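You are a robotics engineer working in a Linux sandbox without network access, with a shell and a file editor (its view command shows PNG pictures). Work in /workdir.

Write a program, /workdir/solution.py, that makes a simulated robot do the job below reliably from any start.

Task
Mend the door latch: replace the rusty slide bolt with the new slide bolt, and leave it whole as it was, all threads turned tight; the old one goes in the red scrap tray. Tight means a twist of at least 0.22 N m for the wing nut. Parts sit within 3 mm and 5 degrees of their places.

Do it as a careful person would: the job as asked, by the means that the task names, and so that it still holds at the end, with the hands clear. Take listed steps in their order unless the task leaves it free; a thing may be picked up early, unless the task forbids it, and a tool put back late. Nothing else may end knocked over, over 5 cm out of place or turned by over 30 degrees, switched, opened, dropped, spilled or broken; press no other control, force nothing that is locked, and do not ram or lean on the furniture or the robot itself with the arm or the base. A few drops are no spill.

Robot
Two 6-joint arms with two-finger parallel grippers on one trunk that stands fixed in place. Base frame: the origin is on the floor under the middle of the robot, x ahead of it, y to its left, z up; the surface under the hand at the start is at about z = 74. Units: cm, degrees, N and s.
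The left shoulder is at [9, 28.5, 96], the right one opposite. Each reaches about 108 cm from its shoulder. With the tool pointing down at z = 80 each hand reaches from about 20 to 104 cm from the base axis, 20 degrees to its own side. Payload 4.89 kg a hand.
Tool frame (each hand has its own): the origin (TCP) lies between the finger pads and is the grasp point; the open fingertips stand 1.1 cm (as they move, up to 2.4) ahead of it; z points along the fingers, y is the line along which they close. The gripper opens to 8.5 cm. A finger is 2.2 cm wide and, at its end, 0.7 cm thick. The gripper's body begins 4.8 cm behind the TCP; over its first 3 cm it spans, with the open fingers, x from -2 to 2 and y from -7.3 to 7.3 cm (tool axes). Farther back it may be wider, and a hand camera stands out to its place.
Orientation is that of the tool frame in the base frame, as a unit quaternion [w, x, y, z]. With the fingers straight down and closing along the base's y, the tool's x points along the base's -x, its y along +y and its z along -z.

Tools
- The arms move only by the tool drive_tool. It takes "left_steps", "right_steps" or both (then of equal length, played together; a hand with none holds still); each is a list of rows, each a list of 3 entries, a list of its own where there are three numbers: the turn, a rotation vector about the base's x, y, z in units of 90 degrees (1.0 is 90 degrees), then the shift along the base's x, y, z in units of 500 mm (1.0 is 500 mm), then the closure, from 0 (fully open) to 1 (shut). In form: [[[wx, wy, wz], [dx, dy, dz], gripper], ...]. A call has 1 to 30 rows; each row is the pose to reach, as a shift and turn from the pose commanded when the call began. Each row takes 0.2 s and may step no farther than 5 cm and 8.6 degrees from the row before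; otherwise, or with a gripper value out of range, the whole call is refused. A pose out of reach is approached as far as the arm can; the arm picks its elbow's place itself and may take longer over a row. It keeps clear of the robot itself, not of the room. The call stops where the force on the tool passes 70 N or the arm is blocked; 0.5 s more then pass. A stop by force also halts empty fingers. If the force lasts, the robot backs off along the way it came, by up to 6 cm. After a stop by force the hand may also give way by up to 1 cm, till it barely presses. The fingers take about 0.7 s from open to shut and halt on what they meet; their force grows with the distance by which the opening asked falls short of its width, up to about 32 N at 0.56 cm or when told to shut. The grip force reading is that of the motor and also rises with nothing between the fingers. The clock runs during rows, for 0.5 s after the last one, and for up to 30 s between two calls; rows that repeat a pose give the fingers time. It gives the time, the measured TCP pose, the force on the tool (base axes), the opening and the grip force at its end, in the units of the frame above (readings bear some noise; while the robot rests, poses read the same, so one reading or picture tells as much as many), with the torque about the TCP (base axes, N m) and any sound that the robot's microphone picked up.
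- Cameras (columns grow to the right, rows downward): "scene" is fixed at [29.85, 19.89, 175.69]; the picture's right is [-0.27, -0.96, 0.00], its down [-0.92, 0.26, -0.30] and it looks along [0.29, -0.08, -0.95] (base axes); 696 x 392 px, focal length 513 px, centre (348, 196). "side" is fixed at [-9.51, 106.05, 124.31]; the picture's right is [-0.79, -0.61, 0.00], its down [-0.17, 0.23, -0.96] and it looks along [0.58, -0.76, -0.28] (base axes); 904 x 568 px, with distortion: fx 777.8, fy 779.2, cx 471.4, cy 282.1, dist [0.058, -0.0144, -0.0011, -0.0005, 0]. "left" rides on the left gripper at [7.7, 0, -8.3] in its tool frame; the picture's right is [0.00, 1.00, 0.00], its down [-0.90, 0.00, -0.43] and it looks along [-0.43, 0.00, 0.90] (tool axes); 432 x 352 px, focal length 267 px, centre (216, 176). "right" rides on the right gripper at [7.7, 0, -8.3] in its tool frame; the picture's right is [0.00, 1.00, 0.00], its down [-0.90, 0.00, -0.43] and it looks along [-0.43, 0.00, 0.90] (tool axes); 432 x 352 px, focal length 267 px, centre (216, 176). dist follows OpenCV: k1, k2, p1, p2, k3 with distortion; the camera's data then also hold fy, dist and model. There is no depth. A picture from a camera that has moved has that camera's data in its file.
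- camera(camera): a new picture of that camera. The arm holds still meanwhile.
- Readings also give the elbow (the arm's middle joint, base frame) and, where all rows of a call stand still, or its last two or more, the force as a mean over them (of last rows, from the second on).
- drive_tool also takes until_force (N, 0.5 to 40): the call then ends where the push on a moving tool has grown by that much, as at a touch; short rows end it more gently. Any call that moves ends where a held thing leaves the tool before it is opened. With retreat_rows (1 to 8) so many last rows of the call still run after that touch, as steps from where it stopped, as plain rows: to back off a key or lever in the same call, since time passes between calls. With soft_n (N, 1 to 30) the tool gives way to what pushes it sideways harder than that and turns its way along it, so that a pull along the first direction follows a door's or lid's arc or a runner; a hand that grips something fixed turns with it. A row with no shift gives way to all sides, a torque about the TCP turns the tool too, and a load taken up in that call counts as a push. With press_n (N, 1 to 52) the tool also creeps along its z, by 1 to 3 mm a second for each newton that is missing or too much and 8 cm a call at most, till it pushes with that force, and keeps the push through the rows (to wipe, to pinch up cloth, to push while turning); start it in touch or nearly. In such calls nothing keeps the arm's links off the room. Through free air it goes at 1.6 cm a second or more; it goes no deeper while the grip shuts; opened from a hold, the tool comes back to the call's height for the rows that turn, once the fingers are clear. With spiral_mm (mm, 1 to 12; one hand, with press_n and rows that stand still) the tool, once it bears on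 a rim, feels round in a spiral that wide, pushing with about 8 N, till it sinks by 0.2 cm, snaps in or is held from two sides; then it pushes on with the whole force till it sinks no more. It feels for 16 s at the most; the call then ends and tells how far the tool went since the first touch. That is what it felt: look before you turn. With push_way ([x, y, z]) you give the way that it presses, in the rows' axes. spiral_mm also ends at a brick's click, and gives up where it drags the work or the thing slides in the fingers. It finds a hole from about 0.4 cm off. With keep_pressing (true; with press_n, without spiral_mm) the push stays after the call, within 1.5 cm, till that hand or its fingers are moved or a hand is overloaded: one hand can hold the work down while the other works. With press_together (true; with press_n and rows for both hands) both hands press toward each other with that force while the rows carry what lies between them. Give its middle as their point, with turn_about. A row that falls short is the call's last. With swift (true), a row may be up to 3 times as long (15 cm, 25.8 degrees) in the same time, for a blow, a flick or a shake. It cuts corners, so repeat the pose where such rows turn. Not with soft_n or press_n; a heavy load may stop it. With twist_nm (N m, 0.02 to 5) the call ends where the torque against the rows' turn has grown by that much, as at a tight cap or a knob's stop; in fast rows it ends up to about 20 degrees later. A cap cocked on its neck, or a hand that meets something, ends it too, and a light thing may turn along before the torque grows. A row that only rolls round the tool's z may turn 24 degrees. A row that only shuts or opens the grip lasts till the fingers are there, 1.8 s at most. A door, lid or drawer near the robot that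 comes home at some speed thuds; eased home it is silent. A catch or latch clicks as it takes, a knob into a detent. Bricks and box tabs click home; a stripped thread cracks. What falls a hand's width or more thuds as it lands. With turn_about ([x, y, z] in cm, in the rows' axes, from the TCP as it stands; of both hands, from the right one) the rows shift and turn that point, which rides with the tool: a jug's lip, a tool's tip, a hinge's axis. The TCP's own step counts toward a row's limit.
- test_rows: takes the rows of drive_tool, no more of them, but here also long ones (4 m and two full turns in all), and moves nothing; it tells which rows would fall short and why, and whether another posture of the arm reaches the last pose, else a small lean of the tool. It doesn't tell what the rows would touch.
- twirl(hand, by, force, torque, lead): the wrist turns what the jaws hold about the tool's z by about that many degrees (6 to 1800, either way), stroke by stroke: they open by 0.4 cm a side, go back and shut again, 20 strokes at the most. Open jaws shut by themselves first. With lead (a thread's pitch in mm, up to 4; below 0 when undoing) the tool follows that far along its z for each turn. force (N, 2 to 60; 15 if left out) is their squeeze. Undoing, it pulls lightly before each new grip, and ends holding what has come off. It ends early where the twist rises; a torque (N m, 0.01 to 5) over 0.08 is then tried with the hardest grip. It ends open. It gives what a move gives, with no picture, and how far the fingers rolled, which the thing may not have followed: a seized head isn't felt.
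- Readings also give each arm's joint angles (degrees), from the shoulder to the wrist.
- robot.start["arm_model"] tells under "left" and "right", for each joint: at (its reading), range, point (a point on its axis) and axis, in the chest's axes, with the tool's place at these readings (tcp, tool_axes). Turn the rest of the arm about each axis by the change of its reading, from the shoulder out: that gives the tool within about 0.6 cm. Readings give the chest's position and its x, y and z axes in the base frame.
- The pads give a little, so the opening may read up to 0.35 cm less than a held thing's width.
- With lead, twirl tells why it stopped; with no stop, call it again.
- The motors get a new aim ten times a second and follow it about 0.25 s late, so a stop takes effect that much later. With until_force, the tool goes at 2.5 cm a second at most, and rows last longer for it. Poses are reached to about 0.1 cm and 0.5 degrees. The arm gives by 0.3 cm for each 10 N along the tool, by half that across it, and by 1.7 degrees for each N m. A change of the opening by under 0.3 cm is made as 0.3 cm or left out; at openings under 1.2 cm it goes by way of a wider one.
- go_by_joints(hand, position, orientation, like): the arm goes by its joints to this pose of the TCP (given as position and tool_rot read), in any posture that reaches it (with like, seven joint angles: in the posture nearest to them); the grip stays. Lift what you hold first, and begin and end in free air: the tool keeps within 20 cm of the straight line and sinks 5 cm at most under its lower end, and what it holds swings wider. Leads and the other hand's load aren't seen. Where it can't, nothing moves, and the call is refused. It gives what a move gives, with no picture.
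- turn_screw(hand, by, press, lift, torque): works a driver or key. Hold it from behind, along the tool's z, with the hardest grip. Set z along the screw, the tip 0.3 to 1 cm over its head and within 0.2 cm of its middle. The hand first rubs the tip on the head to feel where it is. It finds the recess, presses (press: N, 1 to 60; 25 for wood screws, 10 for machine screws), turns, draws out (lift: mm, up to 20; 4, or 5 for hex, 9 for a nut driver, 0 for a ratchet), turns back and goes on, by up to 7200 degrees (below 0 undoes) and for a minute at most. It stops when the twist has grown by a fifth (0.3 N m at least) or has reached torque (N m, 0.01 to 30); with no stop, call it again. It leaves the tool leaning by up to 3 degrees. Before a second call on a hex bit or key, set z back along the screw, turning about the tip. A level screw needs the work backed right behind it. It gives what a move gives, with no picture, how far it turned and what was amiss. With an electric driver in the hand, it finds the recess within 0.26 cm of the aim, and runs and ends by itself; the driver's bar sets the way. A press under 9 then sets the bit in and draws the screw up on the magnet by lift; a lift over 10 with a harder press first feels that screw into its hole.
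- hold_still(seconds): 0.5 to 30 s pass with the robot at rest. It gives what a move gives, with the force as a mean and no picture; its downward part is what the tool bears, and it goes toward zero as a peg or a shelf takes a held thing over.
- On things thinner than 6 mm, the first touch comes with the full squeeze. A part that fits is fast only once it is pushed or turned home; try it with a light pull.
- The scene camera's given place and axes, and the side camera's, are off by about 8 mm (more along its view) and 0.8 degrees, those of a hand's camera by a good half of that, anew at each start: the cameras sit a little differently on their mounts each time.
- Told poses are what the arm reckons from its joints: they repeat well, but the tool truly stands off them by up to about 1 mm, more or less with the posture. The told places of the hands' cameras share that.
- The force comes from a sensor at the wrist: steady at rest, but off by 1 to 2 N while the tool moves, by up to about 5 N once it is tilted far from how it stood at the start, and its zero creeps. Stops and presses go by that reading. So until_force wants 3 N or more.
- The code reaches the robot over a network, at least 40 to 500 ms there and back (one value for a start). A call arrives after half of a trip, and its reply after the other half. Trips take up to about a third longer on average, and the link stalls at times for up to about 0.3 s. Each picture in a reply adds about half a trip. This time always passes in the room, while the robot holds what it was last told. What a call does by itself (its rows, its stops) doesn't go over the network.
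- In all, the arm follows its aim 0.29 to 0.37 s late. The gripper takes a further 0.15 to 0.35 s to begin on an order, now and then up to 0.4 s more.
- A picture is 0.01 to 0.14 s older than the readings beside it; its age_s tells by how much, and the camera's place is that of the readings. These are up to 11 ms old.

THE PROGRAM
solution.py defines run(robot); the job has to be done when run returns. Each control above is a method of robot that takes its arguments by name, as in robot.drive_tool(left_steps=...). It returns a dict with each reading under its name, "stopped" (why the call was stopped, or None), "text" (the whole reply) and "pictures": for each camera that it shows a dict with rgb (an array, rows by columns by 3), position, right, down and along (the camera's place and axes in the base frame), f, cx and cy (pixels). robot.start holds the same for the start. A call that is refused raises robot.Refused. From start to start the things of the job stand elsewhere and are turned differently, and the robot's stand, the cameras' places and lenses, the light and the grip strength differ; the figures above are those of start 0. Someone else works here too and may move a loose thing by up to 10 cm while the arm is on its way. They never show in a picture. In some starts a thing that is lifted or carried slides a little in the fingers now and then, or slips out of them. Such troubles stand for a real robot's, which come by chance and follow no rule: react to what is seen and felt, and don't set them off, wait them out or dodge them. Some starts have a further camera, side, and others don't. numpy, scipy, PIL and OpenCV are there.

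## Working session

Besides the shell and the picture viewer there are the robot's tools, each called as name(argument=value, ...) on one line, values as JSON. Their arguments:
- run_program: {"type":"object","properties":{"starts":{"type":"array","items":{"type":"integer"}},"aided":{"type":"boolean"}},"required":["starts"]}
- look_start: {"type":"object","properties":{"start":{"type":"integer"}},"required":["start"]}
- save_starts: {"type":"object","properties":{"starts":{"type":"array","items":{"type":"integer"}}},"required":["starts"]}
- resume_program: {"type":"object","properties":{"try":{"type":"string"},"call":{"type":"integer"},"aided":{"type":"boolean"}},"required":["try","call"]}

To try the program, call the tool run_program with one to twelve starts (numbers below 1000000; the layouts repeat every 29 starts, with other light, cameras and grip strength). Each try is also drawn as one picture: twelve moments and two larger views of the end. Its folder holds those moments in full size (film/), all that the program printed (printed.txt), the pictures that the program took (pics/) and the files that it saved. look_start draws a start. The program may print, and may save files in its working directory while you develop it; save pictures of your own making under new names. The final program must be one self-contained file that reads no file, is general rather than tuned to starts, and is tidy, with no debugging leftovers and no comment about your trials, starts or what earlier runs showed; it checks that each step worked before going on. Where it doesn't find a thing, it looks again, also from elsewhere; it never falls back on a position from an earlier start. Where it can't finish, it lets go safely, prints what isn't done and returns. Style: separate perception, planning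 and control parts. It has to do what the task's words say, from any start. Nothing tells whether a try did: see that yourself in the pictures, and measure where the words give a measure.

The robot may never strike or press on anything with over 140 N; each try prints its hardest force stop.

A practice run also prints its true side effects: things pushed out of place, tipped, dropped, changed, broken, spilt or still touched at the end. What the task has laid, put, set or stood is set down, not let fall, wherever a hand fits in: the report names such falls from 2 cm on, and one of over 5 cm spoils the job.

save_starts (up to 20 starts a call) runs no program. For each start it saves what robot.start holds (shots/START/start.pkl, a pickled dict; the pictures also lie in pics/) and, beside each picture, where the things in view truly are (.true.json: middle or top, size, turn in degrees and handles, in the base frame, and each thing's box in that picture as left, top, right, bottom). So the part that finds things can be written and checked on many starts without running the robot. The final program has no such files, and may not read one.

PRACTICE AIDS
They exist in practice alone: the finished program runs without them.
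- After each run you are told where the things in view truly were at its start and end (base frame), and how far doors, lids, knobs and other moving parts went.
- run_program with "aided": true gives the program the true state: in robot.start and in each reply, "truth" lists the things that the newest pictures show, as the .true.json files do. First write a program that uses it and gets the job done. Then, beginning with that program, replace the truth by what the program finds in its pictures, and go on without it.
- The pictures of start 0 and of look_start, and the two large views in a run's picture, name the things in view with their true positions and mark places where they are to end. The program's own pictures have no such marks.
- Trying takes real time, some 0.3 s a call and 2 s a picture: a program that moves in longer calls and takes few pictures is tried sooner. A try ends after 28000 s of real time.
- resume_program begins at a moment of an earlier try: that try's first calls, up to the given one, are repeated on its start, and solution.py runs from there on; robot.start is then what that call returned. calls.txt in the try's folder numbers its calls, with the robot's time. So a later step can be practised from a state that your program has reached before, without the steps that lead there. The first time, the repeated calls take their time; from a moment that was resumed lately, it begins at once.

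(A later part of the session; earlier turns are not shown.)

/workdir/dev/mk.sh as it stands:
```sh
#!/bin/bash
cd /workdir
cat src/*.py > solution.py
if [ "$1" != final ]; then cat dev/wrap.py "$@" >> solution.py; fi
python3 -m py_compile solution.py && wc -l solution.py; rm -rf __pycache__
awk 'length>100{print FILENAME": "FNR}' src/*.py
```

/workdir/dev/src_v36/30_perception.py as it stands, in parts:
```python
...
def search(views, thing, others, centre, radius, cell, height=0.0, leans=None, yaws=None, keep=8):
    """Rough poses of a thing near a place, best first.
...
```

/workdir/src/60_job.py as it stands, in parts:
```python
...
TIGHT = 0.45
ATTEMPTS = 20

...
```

```bash
cd /workdir && dev/mk.sh final; python3 dev/tb.py 035 | grep -o DRAG | wc -l; python3 dev/tb.py 035 | grep -c '^ \*'; python3 dev/tb.py 035 | grep -c ' OK '; python3 dev/tb.py 035 | grep -E '==|DRAG|!' | cut -c1-700
```

```text
1784 solution.py
72
80
80
== runs/035_start377
 * [226 432] @(67,3,3.1 t89) g4.1/t30 !put:SLIP @(67,3,3.3 t95) DRAG @(65,3,3.2 t95) g1.2/t38 !pick:MISS @(65,3,3.3 t89) g1.1/t30 !pick:MISS @(65,4,3.4 t93) g1.1/t22 !put:SLIP @(65,3,3.7 t110 E0.3) g1.9/t90 @(48,-5,1.0 t91) g1.2/t23 @(48,-4,0.0 t0) OK 263
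== runs/035_start378
 * [337 523] @(72,-13,3.0 t57) g1.2/t0 !put:SLIP @(64,-17,0.0 t0) g0.3/t0 @(53,-19,0.0 t0) OK 82
== runs/035_start379
 * [377 641] @(68,3,4.0 t94) g3.8/t36 !pick:MISS @(65,2,3.6 t122) DRAG @(65,3,3.6 t116) DRAG @(64,1,3.2 t90) DRAG @(64,3,3.1 t85) g1.1/t116 @(47,-4,1.4 t120) g4.1/t28 @(48,-4,0.0 t0) OK 249
 * [535 909] @(66,2,3.6 t120) DRAG @(66,2,3.5 t111) DRAG @(65,2,3.1 t86) g4.0/t27 !pick:MISS @(65,2,3.0 t88) DRAG @(64,4,3.4 t97) g1.1/t39 !pick:MISS @(65,3,3.8 t123) DRAG @(65,4,3.3 t95) DRAG @(65,3,3.0 t87) DRAG @(66,4,3.1 t87) DRAG @(66,4,2.5 t102 E0.8) DRAG @(66,4,3.3 t94) DRAG @(66,4,3.2 t90) DRAG @(65,2,3.1 t88) DRAG @(65,2,3.0 t88) DRAG @(65,3,3.7 t122) DRAG @(66,4,3.1 t87) DRAG @(66,4,3.2 t86) DRAG @(66,4,3.3 t90) g1.2/t23 @(48,-4,0.0 t0) OK 644
== runs/035_start380
 * [188 324] @(70,2,3.7 t122) DRAG @(69,5,3.0 t88) g4.1/t40 !put:SLIP @(60,-11,0.8 t89) g1.1/t27 @(52,-19,0.0 t0) OK 128
 * [543 902] @(77,-8,3.7 t0) DRAG @(78,-13,3.2 t91) DRAG @(79,-13,3.6 t122) DRAG @(78,-13,3.2 t96) DRAG @(80,-15,3.1 t59) g0.3/t0 @(52,-19,0.0 t0) OK 184
== runs/035_start381
 * [228 410] @(71,-6,4.7 t94) DRAG @(71,-6,4.7 t94) DRAG @(71,-6,4.6 t92) g3.9/t32 @(48,-19,0.0 t0) OK 113
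 * [301 548] @(67,-14,2.5 t20) DRAG @(66,-14,3.1 t51) g1.2/t16 @(48,-19,0.0 t14) g4.0/t0 @(47,-19,0.0 t0) OK 122
 * [482 843] @(67,-12,3.7 t123) DRAG @(67,-12,3.6 t123) DRAG @(67,-12,3.5 t110) DRAG @(66,-12,3.3 t99) DRAG @(66,-12,3.3 t97) DRAG @(67,-12,3.2 t92) g1.2/t34 @(48,-19,0.0 t0) OK 226
== runs/035_start382
 * [126 235] @(70,-18,3.1 t79) g1.1/t31 !put:SLIP @(70,-18,3.2 t85) DRAG @(71,-20,3.2 t95) g4.0/t39 !pick:MISS @(71,-20,3.2 t92) g1.1/t108 @(52,-24,0.9 t90) g1.2/t23 @(52,-24,0.0 t0) OK 168
 * [289 481] @(67,-13,3.5 t89) g4.1/t0 !put:SLIP @(62,-17,0.0 t0) OK 44
 * [517 800] @(72,-17,3.1 t85) DRAG @(69,-17,3.2 t92) DRAG @(71,-17,3.1 t88) DRAG @(70,-17,3.6 t122) DRAG @(69,-18,3.2 t91) DRAG @(69,-20,3.0 t90) DRAG @(68,-20,2.8 t34) g4.0/t0 @(53,-24,0.0 t0) OK 243
== runs/035_start383
 * [126 282] @(67,-9,2.5 t3) g0.3/t0 !put:SLIP @(48,-14,0.0 t0) OK 60
== runs/035_start384
 * [125 226] @(68,-5,3.2 t89) g4.1/t41 !put:SLIP @(68,-6,3.1 t90) g4.0/t45 !put:SLIP @(68,-5,3.2 t90) g4.1/t54 !put:SLIP @(68,-4,3.2 t89) g1.2/t31 @(48,-9,0.0 t0) OK 118
 * [278 432] @(66,-2,3.5 t102) DRAG @(65,-2,3.3 t100) DRAG @(66,-2,3.2 t91) g1.2/t23 @(48,-9,0.0 t0) OK 121
 * [421 645] @(64,-3,3.3 t91) DRAG @(64,-5,3.1 t88) DRAG @(64,-4,3.2 t90) DRAG @(65,-4,3.2 t90) DRAG @(64,-3,3.2 t91) DRAG @(65,-2,3.2 t88) DRAG @(65,-3,3.1 t89) DRAG @(66,-3,3.1 t90) DRAG @(64,-3,3.2 t89) DRAG @(64,-3,3.7 t122) DRAG @(64,-3,3.2 t88) DRAG @(64,-2,3.7 t122) DRAG @(63,-2,3.2 t88) g1.1/t35 !pick:MISS @(63,-2,3.3 t91) g1.2/t34 @(48,-9,0.0 t0) OK 460
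== runs/035_start385
 * [263 443] @(65,-3,3.2 t90) DRAG @(63,-2,3.2 t90) g1.1/t32 @(48,-9,0.0 t0) OK 90
 * [324 553] @(73,-2,3.6 t121) DRAG @(73,-2,3.6 t121) DRAG @(74,-1,3.1 t88) DRAG @(73,-3,3.6 t116) DRAG @(75,-4,3.2 t91) DRAG @(75,-4,3.2 t90) DRAG @(76,-4,3.2 t92) DRAG @(74,-2,3.7 t110) DRAG @(74,-2,3.4 t104) DRAG @(76,-3,3.2 t90) DRAG @(75,-2,3.4 t102) DRAG @(75,-2,2.5 t12) g0.3/t0 @(48,-9,0.0 t0) OK 437
== runs/035_start386
 * [317 570] @(69,-14,3.2 t90) DRAG @(69,-13,3.6 t122) DRAG @(68,-15,3.1 t89) g3.8/t54 !pick:MISS @(69,-12,3.0 t86) DRAG @(69,-12,3.2 t94) DRAG @(70,-12,3.0 t88) DRAG @(70,-12,3.1 t88) DRAG @(69,-13,3.3 t88) g4.0/t30 @(52,-18,0.0 t0) OK 326
== runs/035_start387
 * [393 722] @(66,-12,3.3 t92) g4.1/t34 !pick:MISS @(65,-12,3.2 t88) g4.0/t30 !pick:MISS @(65,-12,3.3 t91) g4.0/t32 @(48,-18,0.0 t0) OK 128
== runs/035_start388
 * [132 239] @(77,1,3.1 t90) DRAG @(75,0,3.3 t99) g1.1/t120 @(58,-4,1.4 t124) g4.1/t42 @(57,-4,0.0 t0) OK 125
 * [306 507] @(75,2,3.2 t84) g1.1/t36 !put:SLIP @(65,-1,0.0 t0) OK 56
 * [361 582] @(77,3,3.1 t86) g4.0/t31 !put:SLIP @(77,4,3.3 t96) g1.1/t42 @(58,-4,0.0 t0) OK 80
```

```bash
cd /workdir && sed -i 's/^ATTEMPTS = 20/ATTEMPTS = 40/' src/60_job.py && dev/mk.sh final && diff dev/solution_v36.py solution.py; grep -nE "open\(|pickle|truth|_log|sleep" solution.py; python3 -m pyflakes solution.py 2>&1 | head -3
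```

```text
1784 solution.py
364a365,368
>     def misses_like(self, hand):
>         return sum(distance(hand, miss) < 0.6 and angle_between(hand, miss) < 12
>                    for miss in self.misses)
> 
369,370c373,376
<     pinches = [((-1.58, y, 0.3), (1.58, y, 0.3)) for y in (-1.7, 4.2)]
<     pinches += [((0, -1.7, 0), (0, -1.7, 0.64)), ((-0.2, LUG_Y, 3.0), (0.2, LUG_Y, 3.0))]
---
>     pinches = [((-0.2, LUG_Y, 3.0), (0.2, LUG_Y, 3.0))]
>     for y in (-1.7, 4.2):
>         pinches += [((-1.58, y, 0.3), (1.58, y, 0.3))]
>         pinches += [((x, y, 0), (x, y, 0.64)) for x in (0, -1.0, 1.0)]
897c903
<         self.anchor = kit.board
---
>         self.anchor, self.set_down = kit.board, False
966a973
>         """The thing has been set down, and lies on the floor rather than on the rim."""
968c975,976
<         return np.all(np.abs(corners[:, :2]) < TRAY_HALF_SIZE) and corners[:, 2].min() < 1.0
---
>         return (self.set_down and np.all(np.abs(corners[:, :2]) < TRAY_HALF_SIZE)
>                 and self.thing.middle[2] < TABLE + TRAY_RIM - 0.2)
1056,1057c1064
<         misses = sum(distance(start, miss) < 0.6 and angle_between(start, miss) < 12
<                      for miss in thing.misses)
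---
>         misses = thing.misses_like(start)
1069a1077,1099
> def clamps_other(kit, thing, hand, width):
>     """Whether fingers that have shut to that width lie against something else than the thing."""
>     fingers = gripper_shape(round(width, 1), True)
>     return Terrain(kit.besides(thing), 0.2).headroom(fingers, hand) < -0.5
> 
> 
> def pressing_hands(thing):
>     """Hand poses in which the shut fingertips bear on a thing: squarely, then with their rims.
> 
>     High points near its middle come first, since it tips least under a push there.
>     """
>     top, fingers, tip = Terrain([thing], 0.2), gripper_shape(0, True), fingertip_level(0)
>     steps = np.arange(-2.5, 2.6, 0.5)
>     for half in (0.2, 0.8):
>         ends = Shape([box(-half, half, -half / 2, half / 2, tip, tip + 0.2)])
>         hands = [pose(*(thing.middle + spot), yaw)
>                  for spot in patch(steps, steps, 0) for yaw in both_ways(30, 60, 90)]
>         hands = [raised(hand, -top.headroom(ends, hand)) for hand in hands]
>         hands.sort(key=lambda hand: np.hypot(*(hand[:3, 3] - thing.middle)[:2]) - hand[2, 3])
>         yield from (hand for hand in hands
>                     if top.headroom(fingers, hand) > -0.2 and not thing.misses_like(hand))
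> 
> 
1086,1090c1116,1117
<     terrain, top, fingers = Terrain(others, 0.2), Terrain([thing], 0), gripper_shape(0, True)
<     spots = sorted(patch(np.arange(-2, 2.1, 0.5), np.arange(-2, 2.1, 0.5), 0), key=np.linalg.norm)
<     for shift, spot, yaw in itertools.product(shifts, spots, both_ways(30, 60, 90)):
<         hand = pose(*(thing.middle + spot), yaw)
<         hand = raised(hand, -top.headroom(fingers, hand))
---
>     terrain, fingers = Terrain(others, 0.2), gripper_shape(0, True)
>     for shift, hand in itertools.product(shifts, pressing_hands(thing)):
1238c1265
< ATTEMPTS = 20
---
> ATTEMPTS = 40
1633a1661,1662
>         else:
>             thing.misses.append(start)
1655c1684,1685
<         if not arm.grips(0, grasp.width + 0.5):
---
>         astray = arm.width < grasp.width - 0.4 and clamps_other(self.kit, thing, hand, arm.width)
>         if astray or not arm.grips(0, grasp.width + 0.5):
1710c1740
<                 self.held = None
---
>                 self.held, place.set_down = None, True
python3.13: No module named pyflakes
```

run_program(starts=[700,701,702,703,704,705,706,707,708,709,710,711], aided=false)

```text
start 700: the program ran to its end; ended at 974 s after 482 calls; force stops 0; side effects: none; picture: runs/036_start700/film.png
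truly, at the start (base frame, cm): new slide bolt middle [48.4, 9.7, 76.0], turned 111.0 degrees; latch cover middle [69.5, -5.0, 78.7], turned -90.0 degrees; wing nut middle [65.1, -5.0, 78.8], turned -90.0 degrees; wing nut middle [73.9, -5.0, 78.8], turned -90.0 degrees; rusty slide bolt middle [69.5, -4.2, 78.6], turned -90.0 degrees; red scrap tray top [70.5, -32.5, 74.4], turned -90.0 degrees; red scrap tray middle [70.5, -32.5, 75.5], turned -90.0 degrees; leaflet middle [90.4, 2.5, 87.3], turned -90.0 degrees
truly, at the end (base frame, cm): new slide bolt middle [69.6, -4.3, 78.6], turned -90.0 degrees; latch cover middle [69.4, -5.0, 78.7], turned -90.0 degrees; wing nut middle [65.1, -5.0, 78.8], turned 54.0 degrees; wing nut middle [73.9, -5.0, 78.8], turned 53.0 degrees; rusty slide bolt middle [70.8, -32.4, 76.4], turned 0.0 degrees; red scrap tray top [70.5, -32.5, 74.4], turned -90.0 degrees
The latch is mended.

start 701: the program ran to its end; ended at 862 s after 486 calls; force stops 0; side effects: none; picture: runs/036_start701/film.png
truly, at the start (base frame, cm): new slide bolt middle [57.1, -6.9, 76.0], turned -45.0 degrees; latch cover middle [74.5, -10.0, 78.7], turned -90.0 degrees; wing nut middle [70.1, -10.0, 78.8], turned -90.0 degrees; wing nut middle [78.9, -10.0, 78.8], turned -90.0 degrees; rusty slide bolt middle [74.5, -9.2, 78.6], turned -90.0 degrees; red scrap tray top [75.5, -37.5, 74.4], turned -90.0 degrees; red scrap tray middle [75.5, -37.5, 75.5], turned -90.0 degrees
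truly, at the end (base frame, cm): new slide bolt middle [74.5, -9.3, 78.6], turned -90.0 degrees; latch cover middle [74.5, -9.9, 78.7], turned -90.0 degrees; wing nut middle [70.1, -10.0, 78.8], turned 58.0 degrees; wing nut middle [78.9, -10.0, 78.8], turned -127.0 degrees; rusty slide bolt middle [75.8, -37.3, 76.4], turned 0.0 degrees; red scrap tray top [75.5, -37.5, 74.4], turned -90.0 degrees
The latch is mended.

start 702: the program ran to its end; ended at 893 s after 485 calls; force stops 0; side effects: none; picture: runs/036_start702/film.png
truly, at the start (base frame, cm): new slide bolt middle [72.6, 35.3, 76.0], turned 133.0 degrees; latch cover middle [69.5, 0.0, 78.7], turned -90.0 degrees; wing nut middle [65.1, 0.0, 78.8], turned -90.0 degrees; wing nut middle [73.9, 0.0, 78.8], turned -90.0 degrees; rusty slide bolt middle [69.5, 0.8, 78.6], turned -90.0 degrees; red scrap tray top [70.5, -27.5, 74.4], turned -90.0 degrees; red scrap tray middle [70.5, -27.5, 75.5], turned -90.0 degrees; leaflet middle [96.3, 5.0, 87.3], turned -93.0 degrees
truly, at the end (base frame, cm): new slide bolt middle [69.6, 0.8, 78.6], turned -90.0 degrees; latch cover middle [69.4, -0.1, 78.7], turned -90.0 degrees; wing nut middle [65.1, 0.0, 78.8], turned 55.0 degrees; wing nut middle [73.9, 0.0, 78.8], turned 54.0 degrees; rusty slide bolt middle [70.8, -27.3, 76.4], turned 0.0 degrees; red scrap tray top [70.5, -27.5, 74.4], turned -90.0 degrees
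The latch is mended.

start 703: the program ran to its end; ended at 1025 s after 547 calls; force stops 0; side effects: none; picture: runs/036_start703/film.png
truly, at the start (base frame, cm): new slide bolt middle [60.8, 23.2, 76.0], turned -167.0 degrees; latch cover middle [69.5, 5.0, 78.7], turned -90.0 degrees; wing nut middle [65.1, 5.0, 78.8], turned -90.0 degrees; wing nut middle [73.9, 5.0, 78.8], turned -90.0 degrees; rusty slide bolt middle [69.5, 5.8, 78.6], turned -90.0 degrees; red scrap tray top [70.5, -22.5, 74.4], turned -90.0 degrees; red scrap tray middle [70.5, -22.5, 75.5], turned -90.0 degrees
truly, at the end (base frame, cm): new slide bolt middle [69.4, 5.8, 78.6], turned -90.0 degrees; latch cover middle [69.5, 5.0, 78.7], turned -90.0 degrees; wing nut middle [65.1, 5.0, 78.8], turned 52.0 degrees; wing nut middle [73.9, 5.0, 78.8], turned -128.0 degrees; rusty slide bolt middle [70.5, -22.4, 76.4], turned 0.0 degrees; red scrap tray top [70.5, -22.5, 74.4], turned -90.0 degrees
cover: it slipped in the fingers
cover: it slipped in the fingers
The latch is mended.

start 704: the program ran to its end; ended at 945 s after 533 calls; force stops 0; side effects: none; picture: runs/036_start704/film.png
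truly, at the start (base frame, cm): new slide bolt middle [70.8, 34.5, 76.0], turned -8.0 degrees; latch cover middle [69.5, 5.0, 78.7], turned -90.0 degrees; wing nut middle [65.1, 5.0, 78.8], turned -90.0 degrees; wing nut middle [73.9, 5.0, 78.8], turned -90.0 degrees; rusty slide bolt middle [69.5, 5.8, 78.6], turned -90.0 degrees; red scrap tray top [70.5, -22.5, 74.4], turned -90.0 degrees; red scrap tray middle [70.5, -22.5, 75.5], turned -90.0 degrees; leaflet middle [93.9, 9.6, 87.3], turned -86.0 degrees
truly, at the end (base frame, cm): new slide bolt middle [69.4, 5.7, 78.6], turned -90.0 degrees; latch cover middle [69.5, 5.0, 78.7], turned -90.0 degrees; wing nut middle [65.1, 5.0, 78.8], turned 57.0 degrees; wing nut middle [73.9, 5.0, 78.8], turned 54.0 degrees; rusty slide bolt middle [70.7, -22.6, 76.4], turned 0.0 degrees; red scrap tray top [70.5, -22.5, 74.4], turned -90.0 degrees
cover: it is no longer where it was
The latch is mended.

start 705: the program ran to its end; ended at 904 s after 508 calls; force stops 0; side effects: none; picture: runs/036_start705/film.png
truly, at the start (base frame, cm): new slide bolt middle [61.8, 21.7, 76.0], turned -106.0 degrees; latch cover middle [74.5, -5.0, 78.7], turned -90.0 degrees; wing nut middle [70.1, -5.0, 78.8], turned -90.0 degrees; wing nut middle [78.9, -5.0, 78.8], turned -90.0 degrees; rusty slide bolt middle [74.5, -4.2, 78.6], turned -90.0 degrees; red scrap tray top [75.5, -32.5, 74.4], turned -90.0 degrees; red scrap tray middle [75.5, -32.5, 75.5], turned -90.0 degrees
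truly, at the end (base frame, cm): new slide bolt middle [74.5, -4.4, 78.6], turned -90.0 degrees; latch cover middle [74.5, -5.0, 78.7], turned -90.0 degrees; wing nut middle [70.1, -5.0, 78.8], turned 57.0 degrees; wing nut middle [78.9, -5.0, 78.8], turned 57.0 degrees; rusty slide bolt middle [75.8, -32.4, 76.4], turned 0.0 degrees; red scrap tray top [75.5, -32.5, 74.4], turned -90.0 degrees
wing nut: it is no longer where it was
The latch is mended.

start 706: the program ran to its end; ended at 1028 s after 488 calls; force stops 0; side effects: none; picture: runs/036_start706/film.png
truly, at the start (base frame, cm): new slide bolt middle [72.9, 17.5, 76.0], turned -8.0 degrees; latch cover middle [69.5, -5.0, 78.7], turned -90.0 degrees; wing nut middle [65.1, -5.0, 78.8], turned -90.0 degrees; wing nut middle [73.9, -5.0, 78.8], turned -90.0 degrees; rusty slide bolt middle [69.5, -4.2, 78.6], turned -90.0 degrees; red scrap tray top [70.5, -32.5, 74.4], turned -90.0 degrees; red scrap tray middle [70.5, -32.5, 75.5], turned -90.0 degrees
truly, at the end (base frame, cm): new slide bolt middle [69.6, -4.3, 78.6], turned -90.0 degrees; latch cover middle [69.5, -5.0, 78.7], turned -90.0 degrees; wing nut middle [65.1, -5.0, 78.8], turned -130.0 degrees; wing nut middle [73.9, -5.0, 78.8], turned -130.0 degrees; rusty slide bolt middle [70.6, -32.3, 76.4], turned 0.0 degrees; red scrap tray top [70.5, -32.5, 74.4], turned -90.0 degrees
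The latch is mended.

start 707: the program ran to its end; ended at 901 s after 506 calls; force stops 0; side effects: none; picture: runs/036_start707/film.png
truly, at the start (base frame, cm): new slide bolt middle [67.6, 31.0, 76.0], turned 39.0 degrees; latch cover middle [79.5, 10.0, 78.7], turned -90.0 degrees; wing nut middle [75.1, 10.0, 78.8], turned -90.0 degrees; wing nut middle [83.9, 10.0, 78.8], turned -90.0 degrees; rusty slide bolt middle [79.5, 10.8, 78.6], turned -90.0 degrees; red scrap tray top [80.5, -17.5, 74.4], turned -90.0 degrees; red scrap tray middle [80.5, -17.5, 75.5], turned -90.0 degrees
truly, at the end (base frame, cm): new slide bolt middle [79.6, 10.7, 78.6], turned -90.0 degrees; latch cover middle [79.5, 10.0, 78.7], turned -90.0 degrees; wing nut middle [75.1, 10.0, 78.8], turned -123.0 degrees; wing nut middle [83.9, 10.0, 78.8], turned -127.0 degrees; rusty slide bolt middle [80.4, -17.4, 76.4], turned 0.0 degrees; red scrap tray top [80.5, -17.5, 74.4], turned -90.0 degrees
new bolt: it is no longer where it was
The latch is mended.

start 708: the program ran to its end; ended at 942 s after 503 calls; force stops 0; side effects: none; picture: runs/036_start708/film.png
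truly, at the start (base frame, cm): new slide bolt middle [47.7, 21.7, 76.0], turned -151.0 degrees; latch cover middle [64.5, 0.0, 78.7], turned -90.0 degrees; wing nut middle [60.1, 0.0, 78.8], turned -90.0 degrees; wing nut middle [68.9, 0.0, 78.8], turned -90.0 degrees; rusty slide bolt middle [64.5, 0.8, 78.6], turned -90.0 degrees; red scrap tray top [65.5, -27.5, 74.4], turned -90.0 degrees; red scrap tray middle [65.5, -27.5, 75.5], turned -90.0 degrees
truly, at the end (base frame, cm): new slide bolt middle [64.5, 0.8, 78.6], turned -90.0 degrees; latch cover middle [64.5, 0.0, 78.7], turned -90.0 degrees; wing nut middle [60.1, 0.0, 78.8], turned -124.0 degrees; wing nut middle [68.9, 0.0, 78.8], turned -127.0 degrees; rusty slide bolt middle [65.7, -27.4, 76.4], turned 0.0 degrees; red scrap tray top [65.5, -27.5, 74.4], turned -90.0 degrees; red scrap tray middle [65.5, -27.5, 75.5], turned -90.0 degrees
The latch is mended.

start 709: the program ran to its end; ended at 1141 s after 556 calls; force stops 0; side effects: none; picture: runs/036_start709/film.png
truly, at the start (base frame, cm): new slide bolt middle [62.2, 26.6, 76.0], turned 144.0 degrees; latch cover middle [69.5, -5.0, 78.7], turned -90.0 degrees; wing nut middle [65.1, -5.0, 78.8], turned -90.0 degrees; wing nut middle [73.9, -5.0, 78.8], turned -90.0 degrees; rusty slide bolt middle [69.5, -4.2, 78.6], turned -90.0 degrees; red scrap tray top [70.5, -32.5, 74.4], turned -90.0 degrees; leaflet middle [92.0, 6.2, 87.3], turned -81.0 degrees; red scrap tray middle [70.5, -32.5, 75.5], turned -90.0 degrees
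truly, at the end (base frame, cm): new slide bolt middle [69.5, -4.3, 78.6], turned -90.0 degrees; latch cover middle [69.5, -5.0, 78.7], turned -90.0 degrees; wing nut middle [65.1, -5.0, 78.8], turned -126.0 degrees; wing nut middle [73.9, -5.0, 78.8], turned -128.0 degrees; rusty slide bolt middle [70.7, -32.4, 76.4], turned 0.0 degrees; red scrap tray top [70.5, -32.5, 74.4], turned -90.0 degrees
new bolt: it slipped in the fingers
wing nut: it slipped in the fingers
The latch is mended.

start 710: the program ran to its end; ended at 902 s after 486 calls; force stops 0; side effects: none; picture: runs/036_start710/film.png
truly, at the start (base frame, cm): new slide bolt middle [66.8, 34.0, 76.0], turned -119.0 degrees; latch cover middle [64.5, -5.0, 78.7], turned -90.0 degrees; wing nut middle [60.1, -5.0, 78.8], turned -90.0 degrees; wing nut middle [68.9, -5.0, 78.8], turned -90.0 degrees; rusty slide bolt middle [64.5, -4.2, 78.6], turned -90.0 degrees; red scrap tray top [65.5, -32.5, 74.4], turned -90.0 degrees; red scrap tray middle [65.5, -32.5, 75.5], turned -90.0 degrees
truly, at the end (base frame, cm): new slide bolt middle [64.6, -4.3, 78.6], turned -90.0 degrees; latch cover middle [64.5, -5.0, 78.7], turned -90.0 degrees; wing nut middle [60.1, -5.0, 78.8], turned -128.0 degrees; wing nut middle [68.9, -5.0, 78.8], turned -128.0 degrees; rusty slide bolt middle [65.7, -32.6, 76.4], turned 0.0 degrees; red scrap tray top [65.5, -32.5, 74.4], turned -90.0 degrees; red scrap tray middle [65.5, -32.5, 75.5], turned -90.0 degrees
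The latch is mended.

start 711: the program ran to its end; ended at 958 s after 513 calls; force stops 0; side effects: none; picture: runs/036_start711/film.png
truly, at the start (base frame, cm): new slide bolt middle [46.8, 9.2, 76.0], turned -40.0 degrees; latch cover middle [74.5, -10.0, 78.7], turned -90.0 degrees; wing nut middle [70.1, -10.0, 78.8], turned -90.0 degrees; wing nut middle [78.9, -10.0, 78.8], turned -90.0 degrees; rusty slide bolt middle [74.5, -9.2, 78.6], turned -90.0 degrees; red scrap tray top [75.5, -37.5, 74.4], turned -90.0 degrees; red scrap tray middle [75.5, -37.5, 75.5], turned -90.0 degrees; leaflet middle [97.0, 0.5, 87.3], turned -92.0 degrees
truly, at the end (base frame, cm): new slide bolt middle [74.6, -9.3, 78.6], turned -90.0 degrees; latch cover middle [74.5, -9.9, 78.7], turned -90.0 degrees; wing nut middle [70.1, -10.0, 78.8], turned -126.0 degrees; wing nut middle [78.9, -10.0, 78.8], turned -127.0 degrees; rusty slide bolt middle [75.8, -37.3, 76.4], turned 0.0 degrees; red scrap tray top [75.5, -37.5, 74.4], turned -90.0 degrees
new bolt: it slipped in the fingers
The latch is mended.
```

```bash
cd /workdir && python3 - <<'E'
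import glob,re,numpy as np
peaks=[];ang=[]
for d in sorted(glob.glob('runs/02[678]_start*')):
    seq=[]
    for l in open(d+'/log.txt'):
        m=re.search(r'(turn<\w+|set_opening<tighten).*\(\S+ \S+ \S+ y(\S+) t\S+\) w\S+ F \[.*?\] M \[(.*?)\]',l)
        if m: seq.append((float(m[2]),float(m[3].split()[2]),m[1]))
        if re.search(r'\] tighten True',l):
            peaks.append(np.mean([s[1] for s in seq[-3:]]))
            y=seq[-1][0]
            tail=[s for s in seq[-14:]]
            first=next((s for s in tail if s[1]>0.22 and all(t[1]>0.15 for t in tail[tail.index(s):])),None)
            if first: ang.append(first[0]-y)
            if len(peaks)<4: print(d,[(s[0],s[1]) for s in tail])
            seq=[]
print(len(peaks),'nuts; final twist min/median/max',np.min(peaks).round(2),np.median(peaks).round(2),np.max(peaks).round(2))
print('degrees turned on after the reading first passed 0.22: ',np.percentile(ang,[0,10,50,100]).round(1))
E
```

```text
runs/026_start341 [(39.6, 0.32), (36.6, 0.41), (33.8, 0.41), (30.7, 0.5), (30.3, 0.27), (28.1, 0.57), (27.7, 0.37), (27.7, 0.26), (25.1, 0.6), (24.7, 0.37), (24.6, 0.29), (22.1, 0.67), (21.8, 0.42), (21.7, 0.35)]
runs/026_start341 [(50.3, 0.16), (47.3, 0.28), (44.4, 0.33), (41.3, 0.37), (38.6, 0.39), (35.6, 0.47), (35.2, 0.24), (32.9, 0.48), (32.3, 0.36), (29.7, 0.56), (29.2, 0.26), (26.9, 0.62), (26.3, 0.4), (26.3, 0.41)]
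runs/026_start414 [(39.4, 0.38), (36.7, 0.39), (33.7, 0.47), (33.4, 0.25), (30.6, 0.55), (30.1, 0.32), (27.8, 0.61), (27.3, 0.29), (24.8, 0.66), (24.2, 0.33), (24.2, 0.31), (21.9, 0.68), (21.6, 0.49), (21.4, 0.42)]
72 nuts; final twist min/median/max 0.45 0.48 0.58
degrees turned on after the reading first passed 0.22:  [12.1 17.7 20.6 24.1]
```

run_program(starts=[712,713,714,715,716,717,718,719,720,721,722,723], aided=false)

```text
start 712: the program ran to its end; ended at 906 s after 494 calls; force stops 0; side effects: none; picture: runs/037_start712/film.png
truly, at the start (base frame, cm): new slide bolt middle [69.7, 28.2, 76.0], turned 94.0 degrees; latch cover middle [79.5, 0.0, 78.7], turned -90.0 degrees; wing nut middle [75.1, 0.0, 78.8], turned -90.0 degrees; wing nut middle [83.9, 0.0, 78.8], turned -90.0 degrees; rusty slide bolt middle [79.5, 0.8, 78.6], turned -90.0 degrees; red scrap tray top [80.5, -27.5, 74.4], turned -90.0 degrees; red scrap tray middle [80.5, -27.5, 75.5], turned -90.0 degrees
truly, at the end (base frame, cm): new slide bolt middle [79.5, 0.8, 78.6], turned -90.0 degrees; latch cover middle [79.5, 0.0, 78.7], turned -90.0 degrees; wing nut middle [75.1, 0.0, 78.8], turned -127.0 degrees; wing nut middle [83.9, 0.0, 78.8], turned -126.0 degrees; rusty slide bolt middle [80.7, -27.3, 76.4], turned 0.0 degrees; red scrap tray top [80.5, -27.5, 74.4], turned -90.0 degrees
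The latch is mended.

start 713: the program ran to its end; ended at 893 s after 491 calls; force stops 0; side effects: none; picture: runs/037_start713/film.png
truly, at the start (base frame, cm): new slide bolt middle [52.6, 33.3, 76.0], turned -110.0 degrees; latch cover middle [69.5, -5.0, 78.7], turned -90.0 degrees; wing nut middle [65.1, -5.0, 78.8], turned -90.0 degrees; wing nut middle [73.9, -5.0, 78.8], turned -90.0 degrees; rusty slide bolt middle [69.5, -4.2, 78.6], turned -90.0 degrees; red scrap tray top [70.5, -32.5, 74.4], turned -90.0 degrees; red scrap tray middle [70.5, -32.5, 75.5], turned -90.0 degrees
truly, at the end (base frame, cm): new slide bolt middle [69.5, -4.3, 78.6], turned -90.0 degrees; latch cover middle [69.5, -5.0, 78.7], turned -90.0 degrees; wing nut middle [65.1, -5.0, 78.8], turned 55.0 degrees; wing nut middle [73.9, -5.0, 78.8], turned 53.0 degrees; rusty slide bolt middle [70.7, -32.4, 76.4], turned 0.0 degrees; red scrap tray top [70.5, -32.5, 74.4], turned -90.0 degrees
The latch is mended.

start 714: the program ran to its end; ended at 906 s after 486 calls; force stops 0; side effects: none; picture: runs/037_start714/film.png
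truly, at the start (base frame, cm): new slide bolt middle [60.7, 35.3, 76.0], turned -175.0 degrees; latch cover middle [64.5, 5.0, 78.7], turned -90.0 degrees; wing nut middle [60.1, 5.0, 78.8], turned -90.0 degrees; wing nut middle [68.9, 5.0, 78.8], turned -90.0 degrees; rusty slide bolt middle [64.5, 5.8, 78.6], turned -90.0 degrees; red scrap tray top [65.5, -22.5, 74.4], turned -90.0 degrees; red scrap tray middle [65.5, -22.5, 75.5], turned -90.0 degrees; leaflet middle [87.8, 8.9, 87.3], turned -96.0 degrees
truly, at the end (base frame, cm): new slide bolt middle [64.5, 5.7, 78.6], turned -90.0 degrees; latch cover middle [64.5, 5.0, 78.7], turned -90.0 degrees; wing nut middle [60.1, 5.0, 78.8], turned -128.0 degrees; wing nut middle [68.9, 5.0, 78.8], turned -129.0 degrees; rusty slide bolt middle [65.3, -22.3, 76.4], turned 0.0 degrees; red scrap tray top [65.5, -22.5, 74.4], turned -90.0 degrees
The latch is mended.

start 715: the program ran to its end; ended at 985 s after 525 calls; force stops 0; side effects: none; picture: runs/037_start715/film.png
truly, at the start (base frame, cm): new slide bolt middle [90.7, 35.3, 76.0], turned -41.0 degrees; latch cover middle [74.5, 5.0, 78.7], turned -90.0 degrees; wing nut middle [70.1, 5.0, 78.8], turned -90.0 degrees; wing nut middle [78.9, 5.0, 78.8], turned -90.0 degrees; rusty slide bolt middle [74.5, 5.8, 78.6], turned -90.0 degrees; red scrap tray top [75.5, -22.5, 74.4], turned -90.0 degrees; red scrap tray middle [75.5, -22.5, 75.5], turned -90.0 degrees; leaflet middle [100.9, -2.1, 87.3], turned -91.0 degrees
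truly, at the end (base frame, cm): new slide bolt middle [74.6, 5.6, 78.6], turned -90.0 degrees; latch cover middle [74.4, 5.0, 78.7], turned -90.0 degrees; wing nut middle [70.1, 5.0, 78.8], turned 52.0 degrees; wing nut middle [78.9, 5.0, 78.8], turned -125.0 degrees; rusty slide bolt middle [75.8, -22.3, 76.4], turned 0.0 degrees; red scrap tray top [75.5, -22.5, 74.4], turned -90.0 degrees
wing nut: it is no longer where it was
The latch is mended.

start 716: the program ran to its end; ended at 904 s after 475 calls; force stops 0; side effects: none; picture: runs/037_start716/film.png
truly, at the start (base frame, cm): new slide bolt middle [53.4, 28.0, 76.0], turned 31.0 degrees; latch cover middle [64.5, 5.0, 78.7], turned -90.0 degrees; wing nut middle [60.1, 5.0, 78.8], turned -90.0 degrees; wing nut middle [68.9, 5.0, 78.8], turned -90.0 degrees; rusty slide bolt middle [64.5, 5.8, 78.6], turned -90.0 degrees; red scrap tray top [65.5, -22.5, 74.4], turned -90.0 degrees; red scrap tray middle [65.5, -22.5, 75.5], turned -90.0 degrees; leaflet middle [90.6, 15.6, 87.3], turned -92.0 degrees
truly, at the end (base frame, cm): new slide bolt middle [64.5, 5.7, 78.6], turned -90.0 degrees; latch cover middle [64.5, 5.0, 78.7], turned -90.0 degrees; wing nut middle [60.1, 5.0, 78.8], turned 55.0 degrees; wing nut middle [68.9, 5.0, 78.8], turned 54.0 degrees; rusty slide bolt middle [65.4, -22.4, 76.4], turned 0.0 degrees; red scrap tray top [65.5, -22.5, 74.4], turned -90.0 degrees
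The latch is mended.

start 717: the program ran to its end; ended at 894 s after 500 calls; force stops 0; side effects: none; picture: runs/037_start717/film.png
truly, at the start (base frame, cm): new slide bolt middle [37.0, 25.8, 76.0], turned -24.0 degrees; latch cover middle [64.5, 10.0, 78.7], turned -90.0 degrees; wing nut middle [60.1, 10.0, 78.8], turned -90.0 degrees; wing nut middle [68.9, 10.0, 78.8], turned -90.0 degrees; rusty slide bolt middle [64.5, 10.8, 78.6], turned -90.0 degrees; red scrap tray top [65.5, -17.5, 74.4], turned -90.0 degrees; red scrap tray middle [65.5, -17.5, 75.5], turned -90.0 degrees; leaflet middle [87.0, 15.6, 87.3], turned -80.0 degrees
truly, at the end (base frame, cm): new slide bolt middle [64.6, 10.8, 78.6], turned -90.0 degrees; latch cover middle [64.5, 10.0, 78.7], turned -90.0 degrees; wing nut middle [60.1, 10.0, 78.8], turned 51.0 degrees; wing nut middle [68.9, 10.0, 78.8], turned 51.0 degrees; rusty slide bolt middle [65.4, -17.6, 76.4], turned 0.0 degrees; red scrap tray top [65.5, -17.5, 74.4], turned -90.0 degrees
The latch is mended.

start 718: the program ran to its end; ended at 1124 s after 497 calls; force stops 0; side effects: none; picture: runs/037_start718/film.png
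truly, at the start (base frame, cm): new slide bolt middle [73.2, 24.5, 76.0], turned 176.0 degrees; latch cover middle [64.5, -5.0, 78.7], turned -90.0 degrees; wing nut middle [60.1, -5.0, 78.8], turned -90.0 degrees; wing nut middle [68.9, -5.0, 78.8], turned -90.0 degrees; rusty slide bolt middle [64.5, -4.2, 78.6], turned -90.0 degrees; red scrap tray top [65.5, -32.5, 74.4], turned -90.0 degrees; red scrap tray middle [65.5, -32.5, 75.5], turned -90.0 degrees
truly, at the end (base frame, cm): new slide bolt middle [64.5, -4.3, 78.6], turned -90.0 degrees; latch cover middle [64.5, -5.0, 78.7], turned -90.0 degrees; wing nut middle [60.1, -5.0, 78.8], turned -123.0 degrees; wing nut middle [68.9, -5.0, 78.8], turned 50.0 degrees; rusty slide bolt middle [65.7, -32.7, 76.4], turned 0.0 degrees; red scrap tray top [65.5, -32.5, 74.4], turned -90.0 degrees; red scrap tray middle [65.5, -32.5, 75.5], turned -90.0 degrees
The latch is mended.

start 719: the program ran to its end; ended at 1195 s after 532 calls; force stops 0; side effects: none; picture: runs/037_start719/film.png
truly, at the start (base frame, cm): new slide bolt middle [54.0, 26.0, 76.0], turned 80.0 degrees; latch cover middle [69.5, 0.0, 78.7], turned -90.0 degrees; wing nut middle [65.1, 0.0, 78.8], turned -90.0 degrees; wing nut middle [73.9, 0.0, 78.8], turned -90.0 degrees; rusty slide bolt middle [69.5, 0.8, 78.6], turned -90.0 degrees; red scrap tray top [70.5, -27.5, 74.4], turned -90.0 degrees; red scrap tray middle [70.5, -27.5, 75.5], turned -90.0 degrees; leaflet middle [92.3, 8.3, 87.3], turned -86.0 degrees
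truly, at the end (base frame, cm): new slide bolt middle [69.5, 0.7, 78.6], turned -90.0 degrees; latch cover middle [69.5, -0.1, 78.7], turned -90.0 degrees; wing nut middle [65.1, 0.0, 78.8], turned -128.0 degrees; wing nut middle [73.9, 0.0, 78.8], turned 51.0 degrees; rusty slide bolt middle [70.7, -27.3, 76.4], turned 0.0 degrees; red scrap tray top [70.5, -27.5, 74.4], turned -90.0 degrees
cover: it slipped in the fingers
new bolt: it slipped in the fingers
The latch is mended.

start 720: the program ran to its end; ended at 895 s after 489 calls; force stops 0; side effects: none; picture: runs/037_start720/film.png
truly, at the start (base frame, cm): new slide bolt middle [55.9, 21.3, 76.0], turned 38.0 degrees; latch cover middle [74.5, 0.0, 78.7], turned -90.0 degrees; wing nut middle [70.1, 0.0, 78.8], turned -90.0 degrees; wing nut middle [78.9, 0.0, 78.8], turned -90.0 degrees; rusty slide bolt middle [74.5, 0.8, 78.6], turned -90.0 degrees; red scrap tray top [75.5, -27.5, 74.4], turned -90.0 degrees; red scrap tray middle [75.5, -27.5, 75.5], turned -90.0 degrees
truly, at the end (base frame, cm): new slide bolt middle [74.4, 0.8, 78.6], turned -90.0 degrees; latch cover middle [74.5, 0.0, 78.7], turned -90.0 degrees; wing nut middle [70.1, 0.0, 78.8], turned 56.0 degrees; wing nut middle [78.9, 0.0, 78.8], turned 54.0 degrees; rusty slide bolt middle [75.4, -27.4, 76.4], turned 180.0 degrees; red scrap tray top [75.5, -27.5, 74.4], turned -90.0 degrees
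The latch is mended.

start 721: the program ran to its end; ended at 1011 s after 516 calls; force stops 0; side effects: none; picture: runs/037_start721/film.png
truly, at the start (base frame, cm): new slide bolt middle [69.6, 39.6, 76.0], turned 30.0 degrees; latch cover middle [74.5, 0.0, 78.7], turned -90.0 degrees; wing nut middle [70.1, 0.0, 78.8], turned -90.0 degrees; wing nut middle [78.9, 0.0, 78.8], turned -90.0 degrees; rusty slide bolt middle [74.5, 0.8, 78.6], turned -90.0 degrees; red scrap tray top [75.5, -27.5, 74.4], turned -90.0 degrees; red scrap tray middle [75.5, -27.5, 75.5], turned -90.0 degrees
truly, at the end (base frame, cm): new slide bolt middle [74.5, 0.6, 78.6], turned -90.0 degrees; latch cover middle [74.5, 0.0, 78.7], turned -90.0 degrees; wing nut middle [70.1, 0.0, 78.8], turned -125.0 degrees; wing nut middle [78.9, 0.0, 78.8], turned 50.0 degrees; rusty slide bolt middle [75.4, -27.4, 76.4], turned 0.0 degrees; red scrap tray top [75.5, -27.5, 74.4], turned -90.0 degrees
wing nut: it is no longer where it was
The latch is mended.

start 722: the program ran to its end; ended at 974 s after 484 calls; force stops 0; side effects: none; picture: runs/037_start722/film.png
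truly, at the start (base frame, cm): new slide bolt middle [62.9, 37.9, 76.0], turned -137.0 degrees; latch cover middle [69.5, 10.0, 78.7], turned -90.0 degrees; wing nut middle [65.1, 10.0, 78.8], turned -90.0 degrees; wing nut middle [73.9, 10.0, 78.8], turned -90.0 degrees; rusty slide bolt middle [69.5, 10.8, 78.6], turned -90.0 degrees; red scrap tray top [70.5, -17.5, 74.4], turned -90.0 degrees; red scrap tray middle [70.5, -17.5, 75.5], turned -90.0 degrees
truly, at the end (base frame, cm): new slide bolt middle [69.5, 10.8, 78.6], turned -90.0 degrees; latch cover middle [69.5, 10.0, 78.7], turned -90.0 degrees; wing nut middle [65.1, 10.0, 78.8], turned -127.0 degrees; wing nut middle [73.9, 10.0, 78.8], turned -126.0 degrees; rusty slide bolt middle [70.7, -17.4, 76.4], turned 0.0 degrees; red scrap tray top [70.5, -17.5, 74.4], turned -90.0 degrees
The latch is mended.

start 723: the program ran to its end; ended at 1022 s after 540 calls; force stops 0; side effects: none; picture: runs/037_start723/film.png
truly, at the start (base frame, cm): new slide bolt middle [54.6, 16.6, 76.0], turned -159.0 degrees; latch cover middle [69.5, -5.0, 78.7], turned -90.0 degrees; wing nut middle [65.1, -5.0, 78.8], turned -90.0 degrees; wing nut middle [73.9, -5.0, 78.8], turned -90.0 degrees; rusty slide bolt middle [69.5, -4.2, 78.6], turned -90.0 degrees; red scrap tray top [70.5, -32.5, 74.4], turned -90.0 degrees; red scrap tray middle [70.5, -32.5, 75.5], turned -90.0 degrees
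truly, at the end (base frame, cm): new slide bolt middle [69.5, -4.3, 78.6], turned -90.0 degrees; latch cover middle [69.5, -5.1, 78.7], turned -90.0 degrees; wing nut middle [65.1, -5.0, 78.8], turned -125.0 degrees; wing nut middle [73.9, -5.0, 78.8], turned 54.0 degrees; rusty slide bolt middle [70.8, -32.4, 76.4], turned 180.0 degrees; red scrap tray top [70.5, -32.5, 74.4], turned -90.0 degrees
rusty bolt: it slipped in the fingers
cover: it slipped in the fingers
The latch is mended.
```

```bash
cd /workdir; wc -l solution.py; md5sum solution.py; python -m py_compile solution.py && echo compiled; grep -nE "truth|open\(|pickle|imwrite|\.save\(" solution.py | head; ls runs | tail -15
```

```text
1784 solution.py
28cecd877f342dc3c6402b18bf28f628  solution.py
compiled
036_start709
036_start710
036_start711
037_start712
037_start713
037_start714
037_start715
037_start716
037_start717
037_start718
037_start719
037_start720
037_start721
037_start722
037_start723
```

run_program(starts=[724,725,726,727,728])

```text
start 724: the program ran to its end; ended at 923 s after 496 calls; force stops 0; side effects: none; picture: runs/038_start724/film.png
truly, at the start (base frame, cm): new slide bolt middle [48.5, 12.9, 76.0], turned -138.0 degrees; latch cover middle [64.5, -5.0, 78.7], turned -90.0 degrees; wing nut middle [60.1, -5.0, 78.8], turned -90.0 degrees; wing nut middle [68.9, -5.0, 78.8], turned -90.0 degrees; rusty slide bolt middle [64.5, -4.2, 78.6], turned -90.0 degrees; red scrap tray top [65.5, -32.5, 74.4], turned -90.0 degrees; red scrap tray middle [65.5, -32.5, 75.5], turned -90.0 degrees; leaflet middle [91.5, 2.2, 87.3], turned -93.0 degrees
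truly, at the end (base frame, cm): new slide bolt middle [64.5, -4.2, 78.6], turned -90.0 degrees; latch cover middle [64.5, -4.9, 78.7], turned -90.0 degrees; wing nut middle [60.1, -5.0, 78.8], turned 53.0 degrees; wing nut middle [68.9, -5.0, 78.8], turned 50.0 degrees; rusty slide bolt middle [65.8, -32.4, 76.4], turned 0.0 degrees; red scrap tray top [65.5, -32.5, 74.4], turned -90.0 degrees; red scrap tray middle [65.5, -32.5, 75.5], turned -90.0 degrees
The latch is mended.

start 725: the program ran to its end; ended at 972 s after 547 calls; force stops 0; side effects: none; picture: runs/038_start725/film.png
truly, at the start (base frame, cm): new slide bolt middle [57.8, 30.5, 76.0], turned -159.0 degrees; latch cover middle [69.5, 10.0, 78.7], turned -90.0 degrees; wing nut middle [65.1, 10.0, 78.8], turned -90.0 degrees; wing nut middle [73.9, 10.0, 78.8], turned -90.0 degrees; rusty slide bolt middle [69.5, 10.8, 78.6], turned -90.0 degrees; red scrap tray top [70.5, -17.5, 74.4], turned -90.0 degrees; red scrap tray middle [70.5, -17.5, 75.5], turned -90.0 degrees; leaflet middle [92.7, 14.8, 87.3], turned -93.0 degrees
truly, at the end (base frame, cm): new slide bolt middle [69.5, 10.7, 78.6], turned -90.0 degrees; latch cover middle [69.5, 10.0, 78.7], turned -90.0 degrees; wing nut middle [65.1, 10.0, 78.8], turned 53.0 degrees; wing nut middle [73.9, 10.0, 78.8], turned 54.0 degrees; rusty slide bolt middle [70.4, -17.4, 76.4], turned 0.0 degrees; red scrap tray top [70.5, -17.5, 74.4], turned -90.0 degrees
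cover: it slipped in the fingers
new bolt: it slipped in the fingers
wing nut: it slipped in the fingers
The latch is mended.

start 726: the program ran to its end; ended at 1080 s after 528 calls; force stops 0; side effects: none; picture: runs/038_start726/film.png
truly, at the start (base frame, cm): new slide bolt middle [73.1, 25.3, 76.0], turned -78.0 degrees; latch cover middle [74.5, -5.0, 78.7], turned -90.0 degrees; wing nut middle [70.1, -5.0, 78.8], turned -90.0 degrees; wing nut middle [78.9, -5.0, 78.8], turned -90.0 degrees; rusty slide bolt middle [74.5, -4.2, 78.6], turned -90.0 degrees; red scrap tray top [75.5, -32.5, 74.4], turned -90.0 degrees; red scrap tray middle [75.5, -32.5, 75.5], turned -90.0 degrees
truly, at the end (base frame, cm): new slide bolt middle [74.5, -4.2, 78.6], turned -90.0 degrees; latch cover middle [74.5, -5.0, 78.7], turned -90.0 degrees; wing nut middle [78.9, -5.0, 78.8], turned -128.0 degrees; wing nut middle [70.1, -5.0, 78.8], turned -124.0 degrees; rusty slide bolt middle [75.4, -32.3, 76.4], turned 0.0 degrees; red scrap tray top [75.5, -32.5, 74.4], turned -90.0 degrees
wing nut: it slipped in the fingers
The latch is mended.

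start 727: the program ran to its end; ended at 979 s after 480 calls; force stops 0; side effects: none; picture: runs/038_start727/film.png
truly, at the start (base frame, cm): new slide bolt middle [43.0, 23.5, 76.0], turned 92.0 degrees; latch cover middle [69.5, 10.0, 78.7], turned -90.0 degrees; wing nut middle [65.1, 10.0, 78.8], turned -90.0 degrees; wing nut middle [73.9, 10.0, 78.8], turned -90.0 degrees; rusty slide bolt middle [69.5, 10.8, 78.6], turned -90.0 degrees; red scrap tray top [70.5, -17.5, 74.4], turned -90.0 degrees; red scrap tray middle [70.5, -17.5, 75.5], turned -90.0 degrees; leaflet middle [91.5, 14.9, 87.3], turned -86.0 degrees
truly, at the end (base frame, cm): new slide bolt middle [69.5, 10.7, 78.6], turned -90.0 degrees; latch cover middle [69.5, 10.0, 78.7], turned -90.0 degrees; wing nut middle [65.1, 10.0, 78.8], turned 55.0 degrees; wing nut middle [73.9, 10.0, 78.8], turned 54.0 degrees; rusty slide bolt middle [70.8, -17.4, 76.4], turned 0.0 degrees; red scrap tray top [70.5, -17.5, 74.4], turned -90.0 degrees
The latch is mended.

start 728: the program ran to its end; ended at 1017 s after 487 calls; force stops 0; side effects: none; picture: runs/038_start728/film.png
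truly, at the start (base frame, cm): new slide bolt middle [63.7, 34.1, 76.0], turned -178.0 degrees; latch cover middle [74.5, -5.0, 78.7], turned -90.0 degrees; wing nut middle [70.1, -5.0, 78.8], turned -90.0 degrees; wing nut middle [78.9, -5.0, 78.8], turned -90.0 degrees; rusty slide bolt middle [74.5, -4.2, 78.6], turned -90.0 degrees; red scrap tray top [75.5, -32.5, 74.4], turned -90.0 degrees; red scrap tray middle [75.5, -32.5, 75.5], turned -90.0 degrees
truly, at the end (base frame, cm): new slide bolt middle [74.6, -4.3, 78.6], turned -90.0 degrees; latch cover middle [74.6, -5.0, 78.7], turned -90.0 degrees; wing nut middle [70.1, -5.0, 78.8], turned 51.0 degrees; wing nut middle [78.9, -5.0, 78.8], turned 51.0 degrees; rusty slide bolt middle [75.7, -32.4, 76.4], turned 0.0 degrees; red scrap tray top [75.5, -32.5, 74.4], turned -90.0 degrees
The latch is mended.
```

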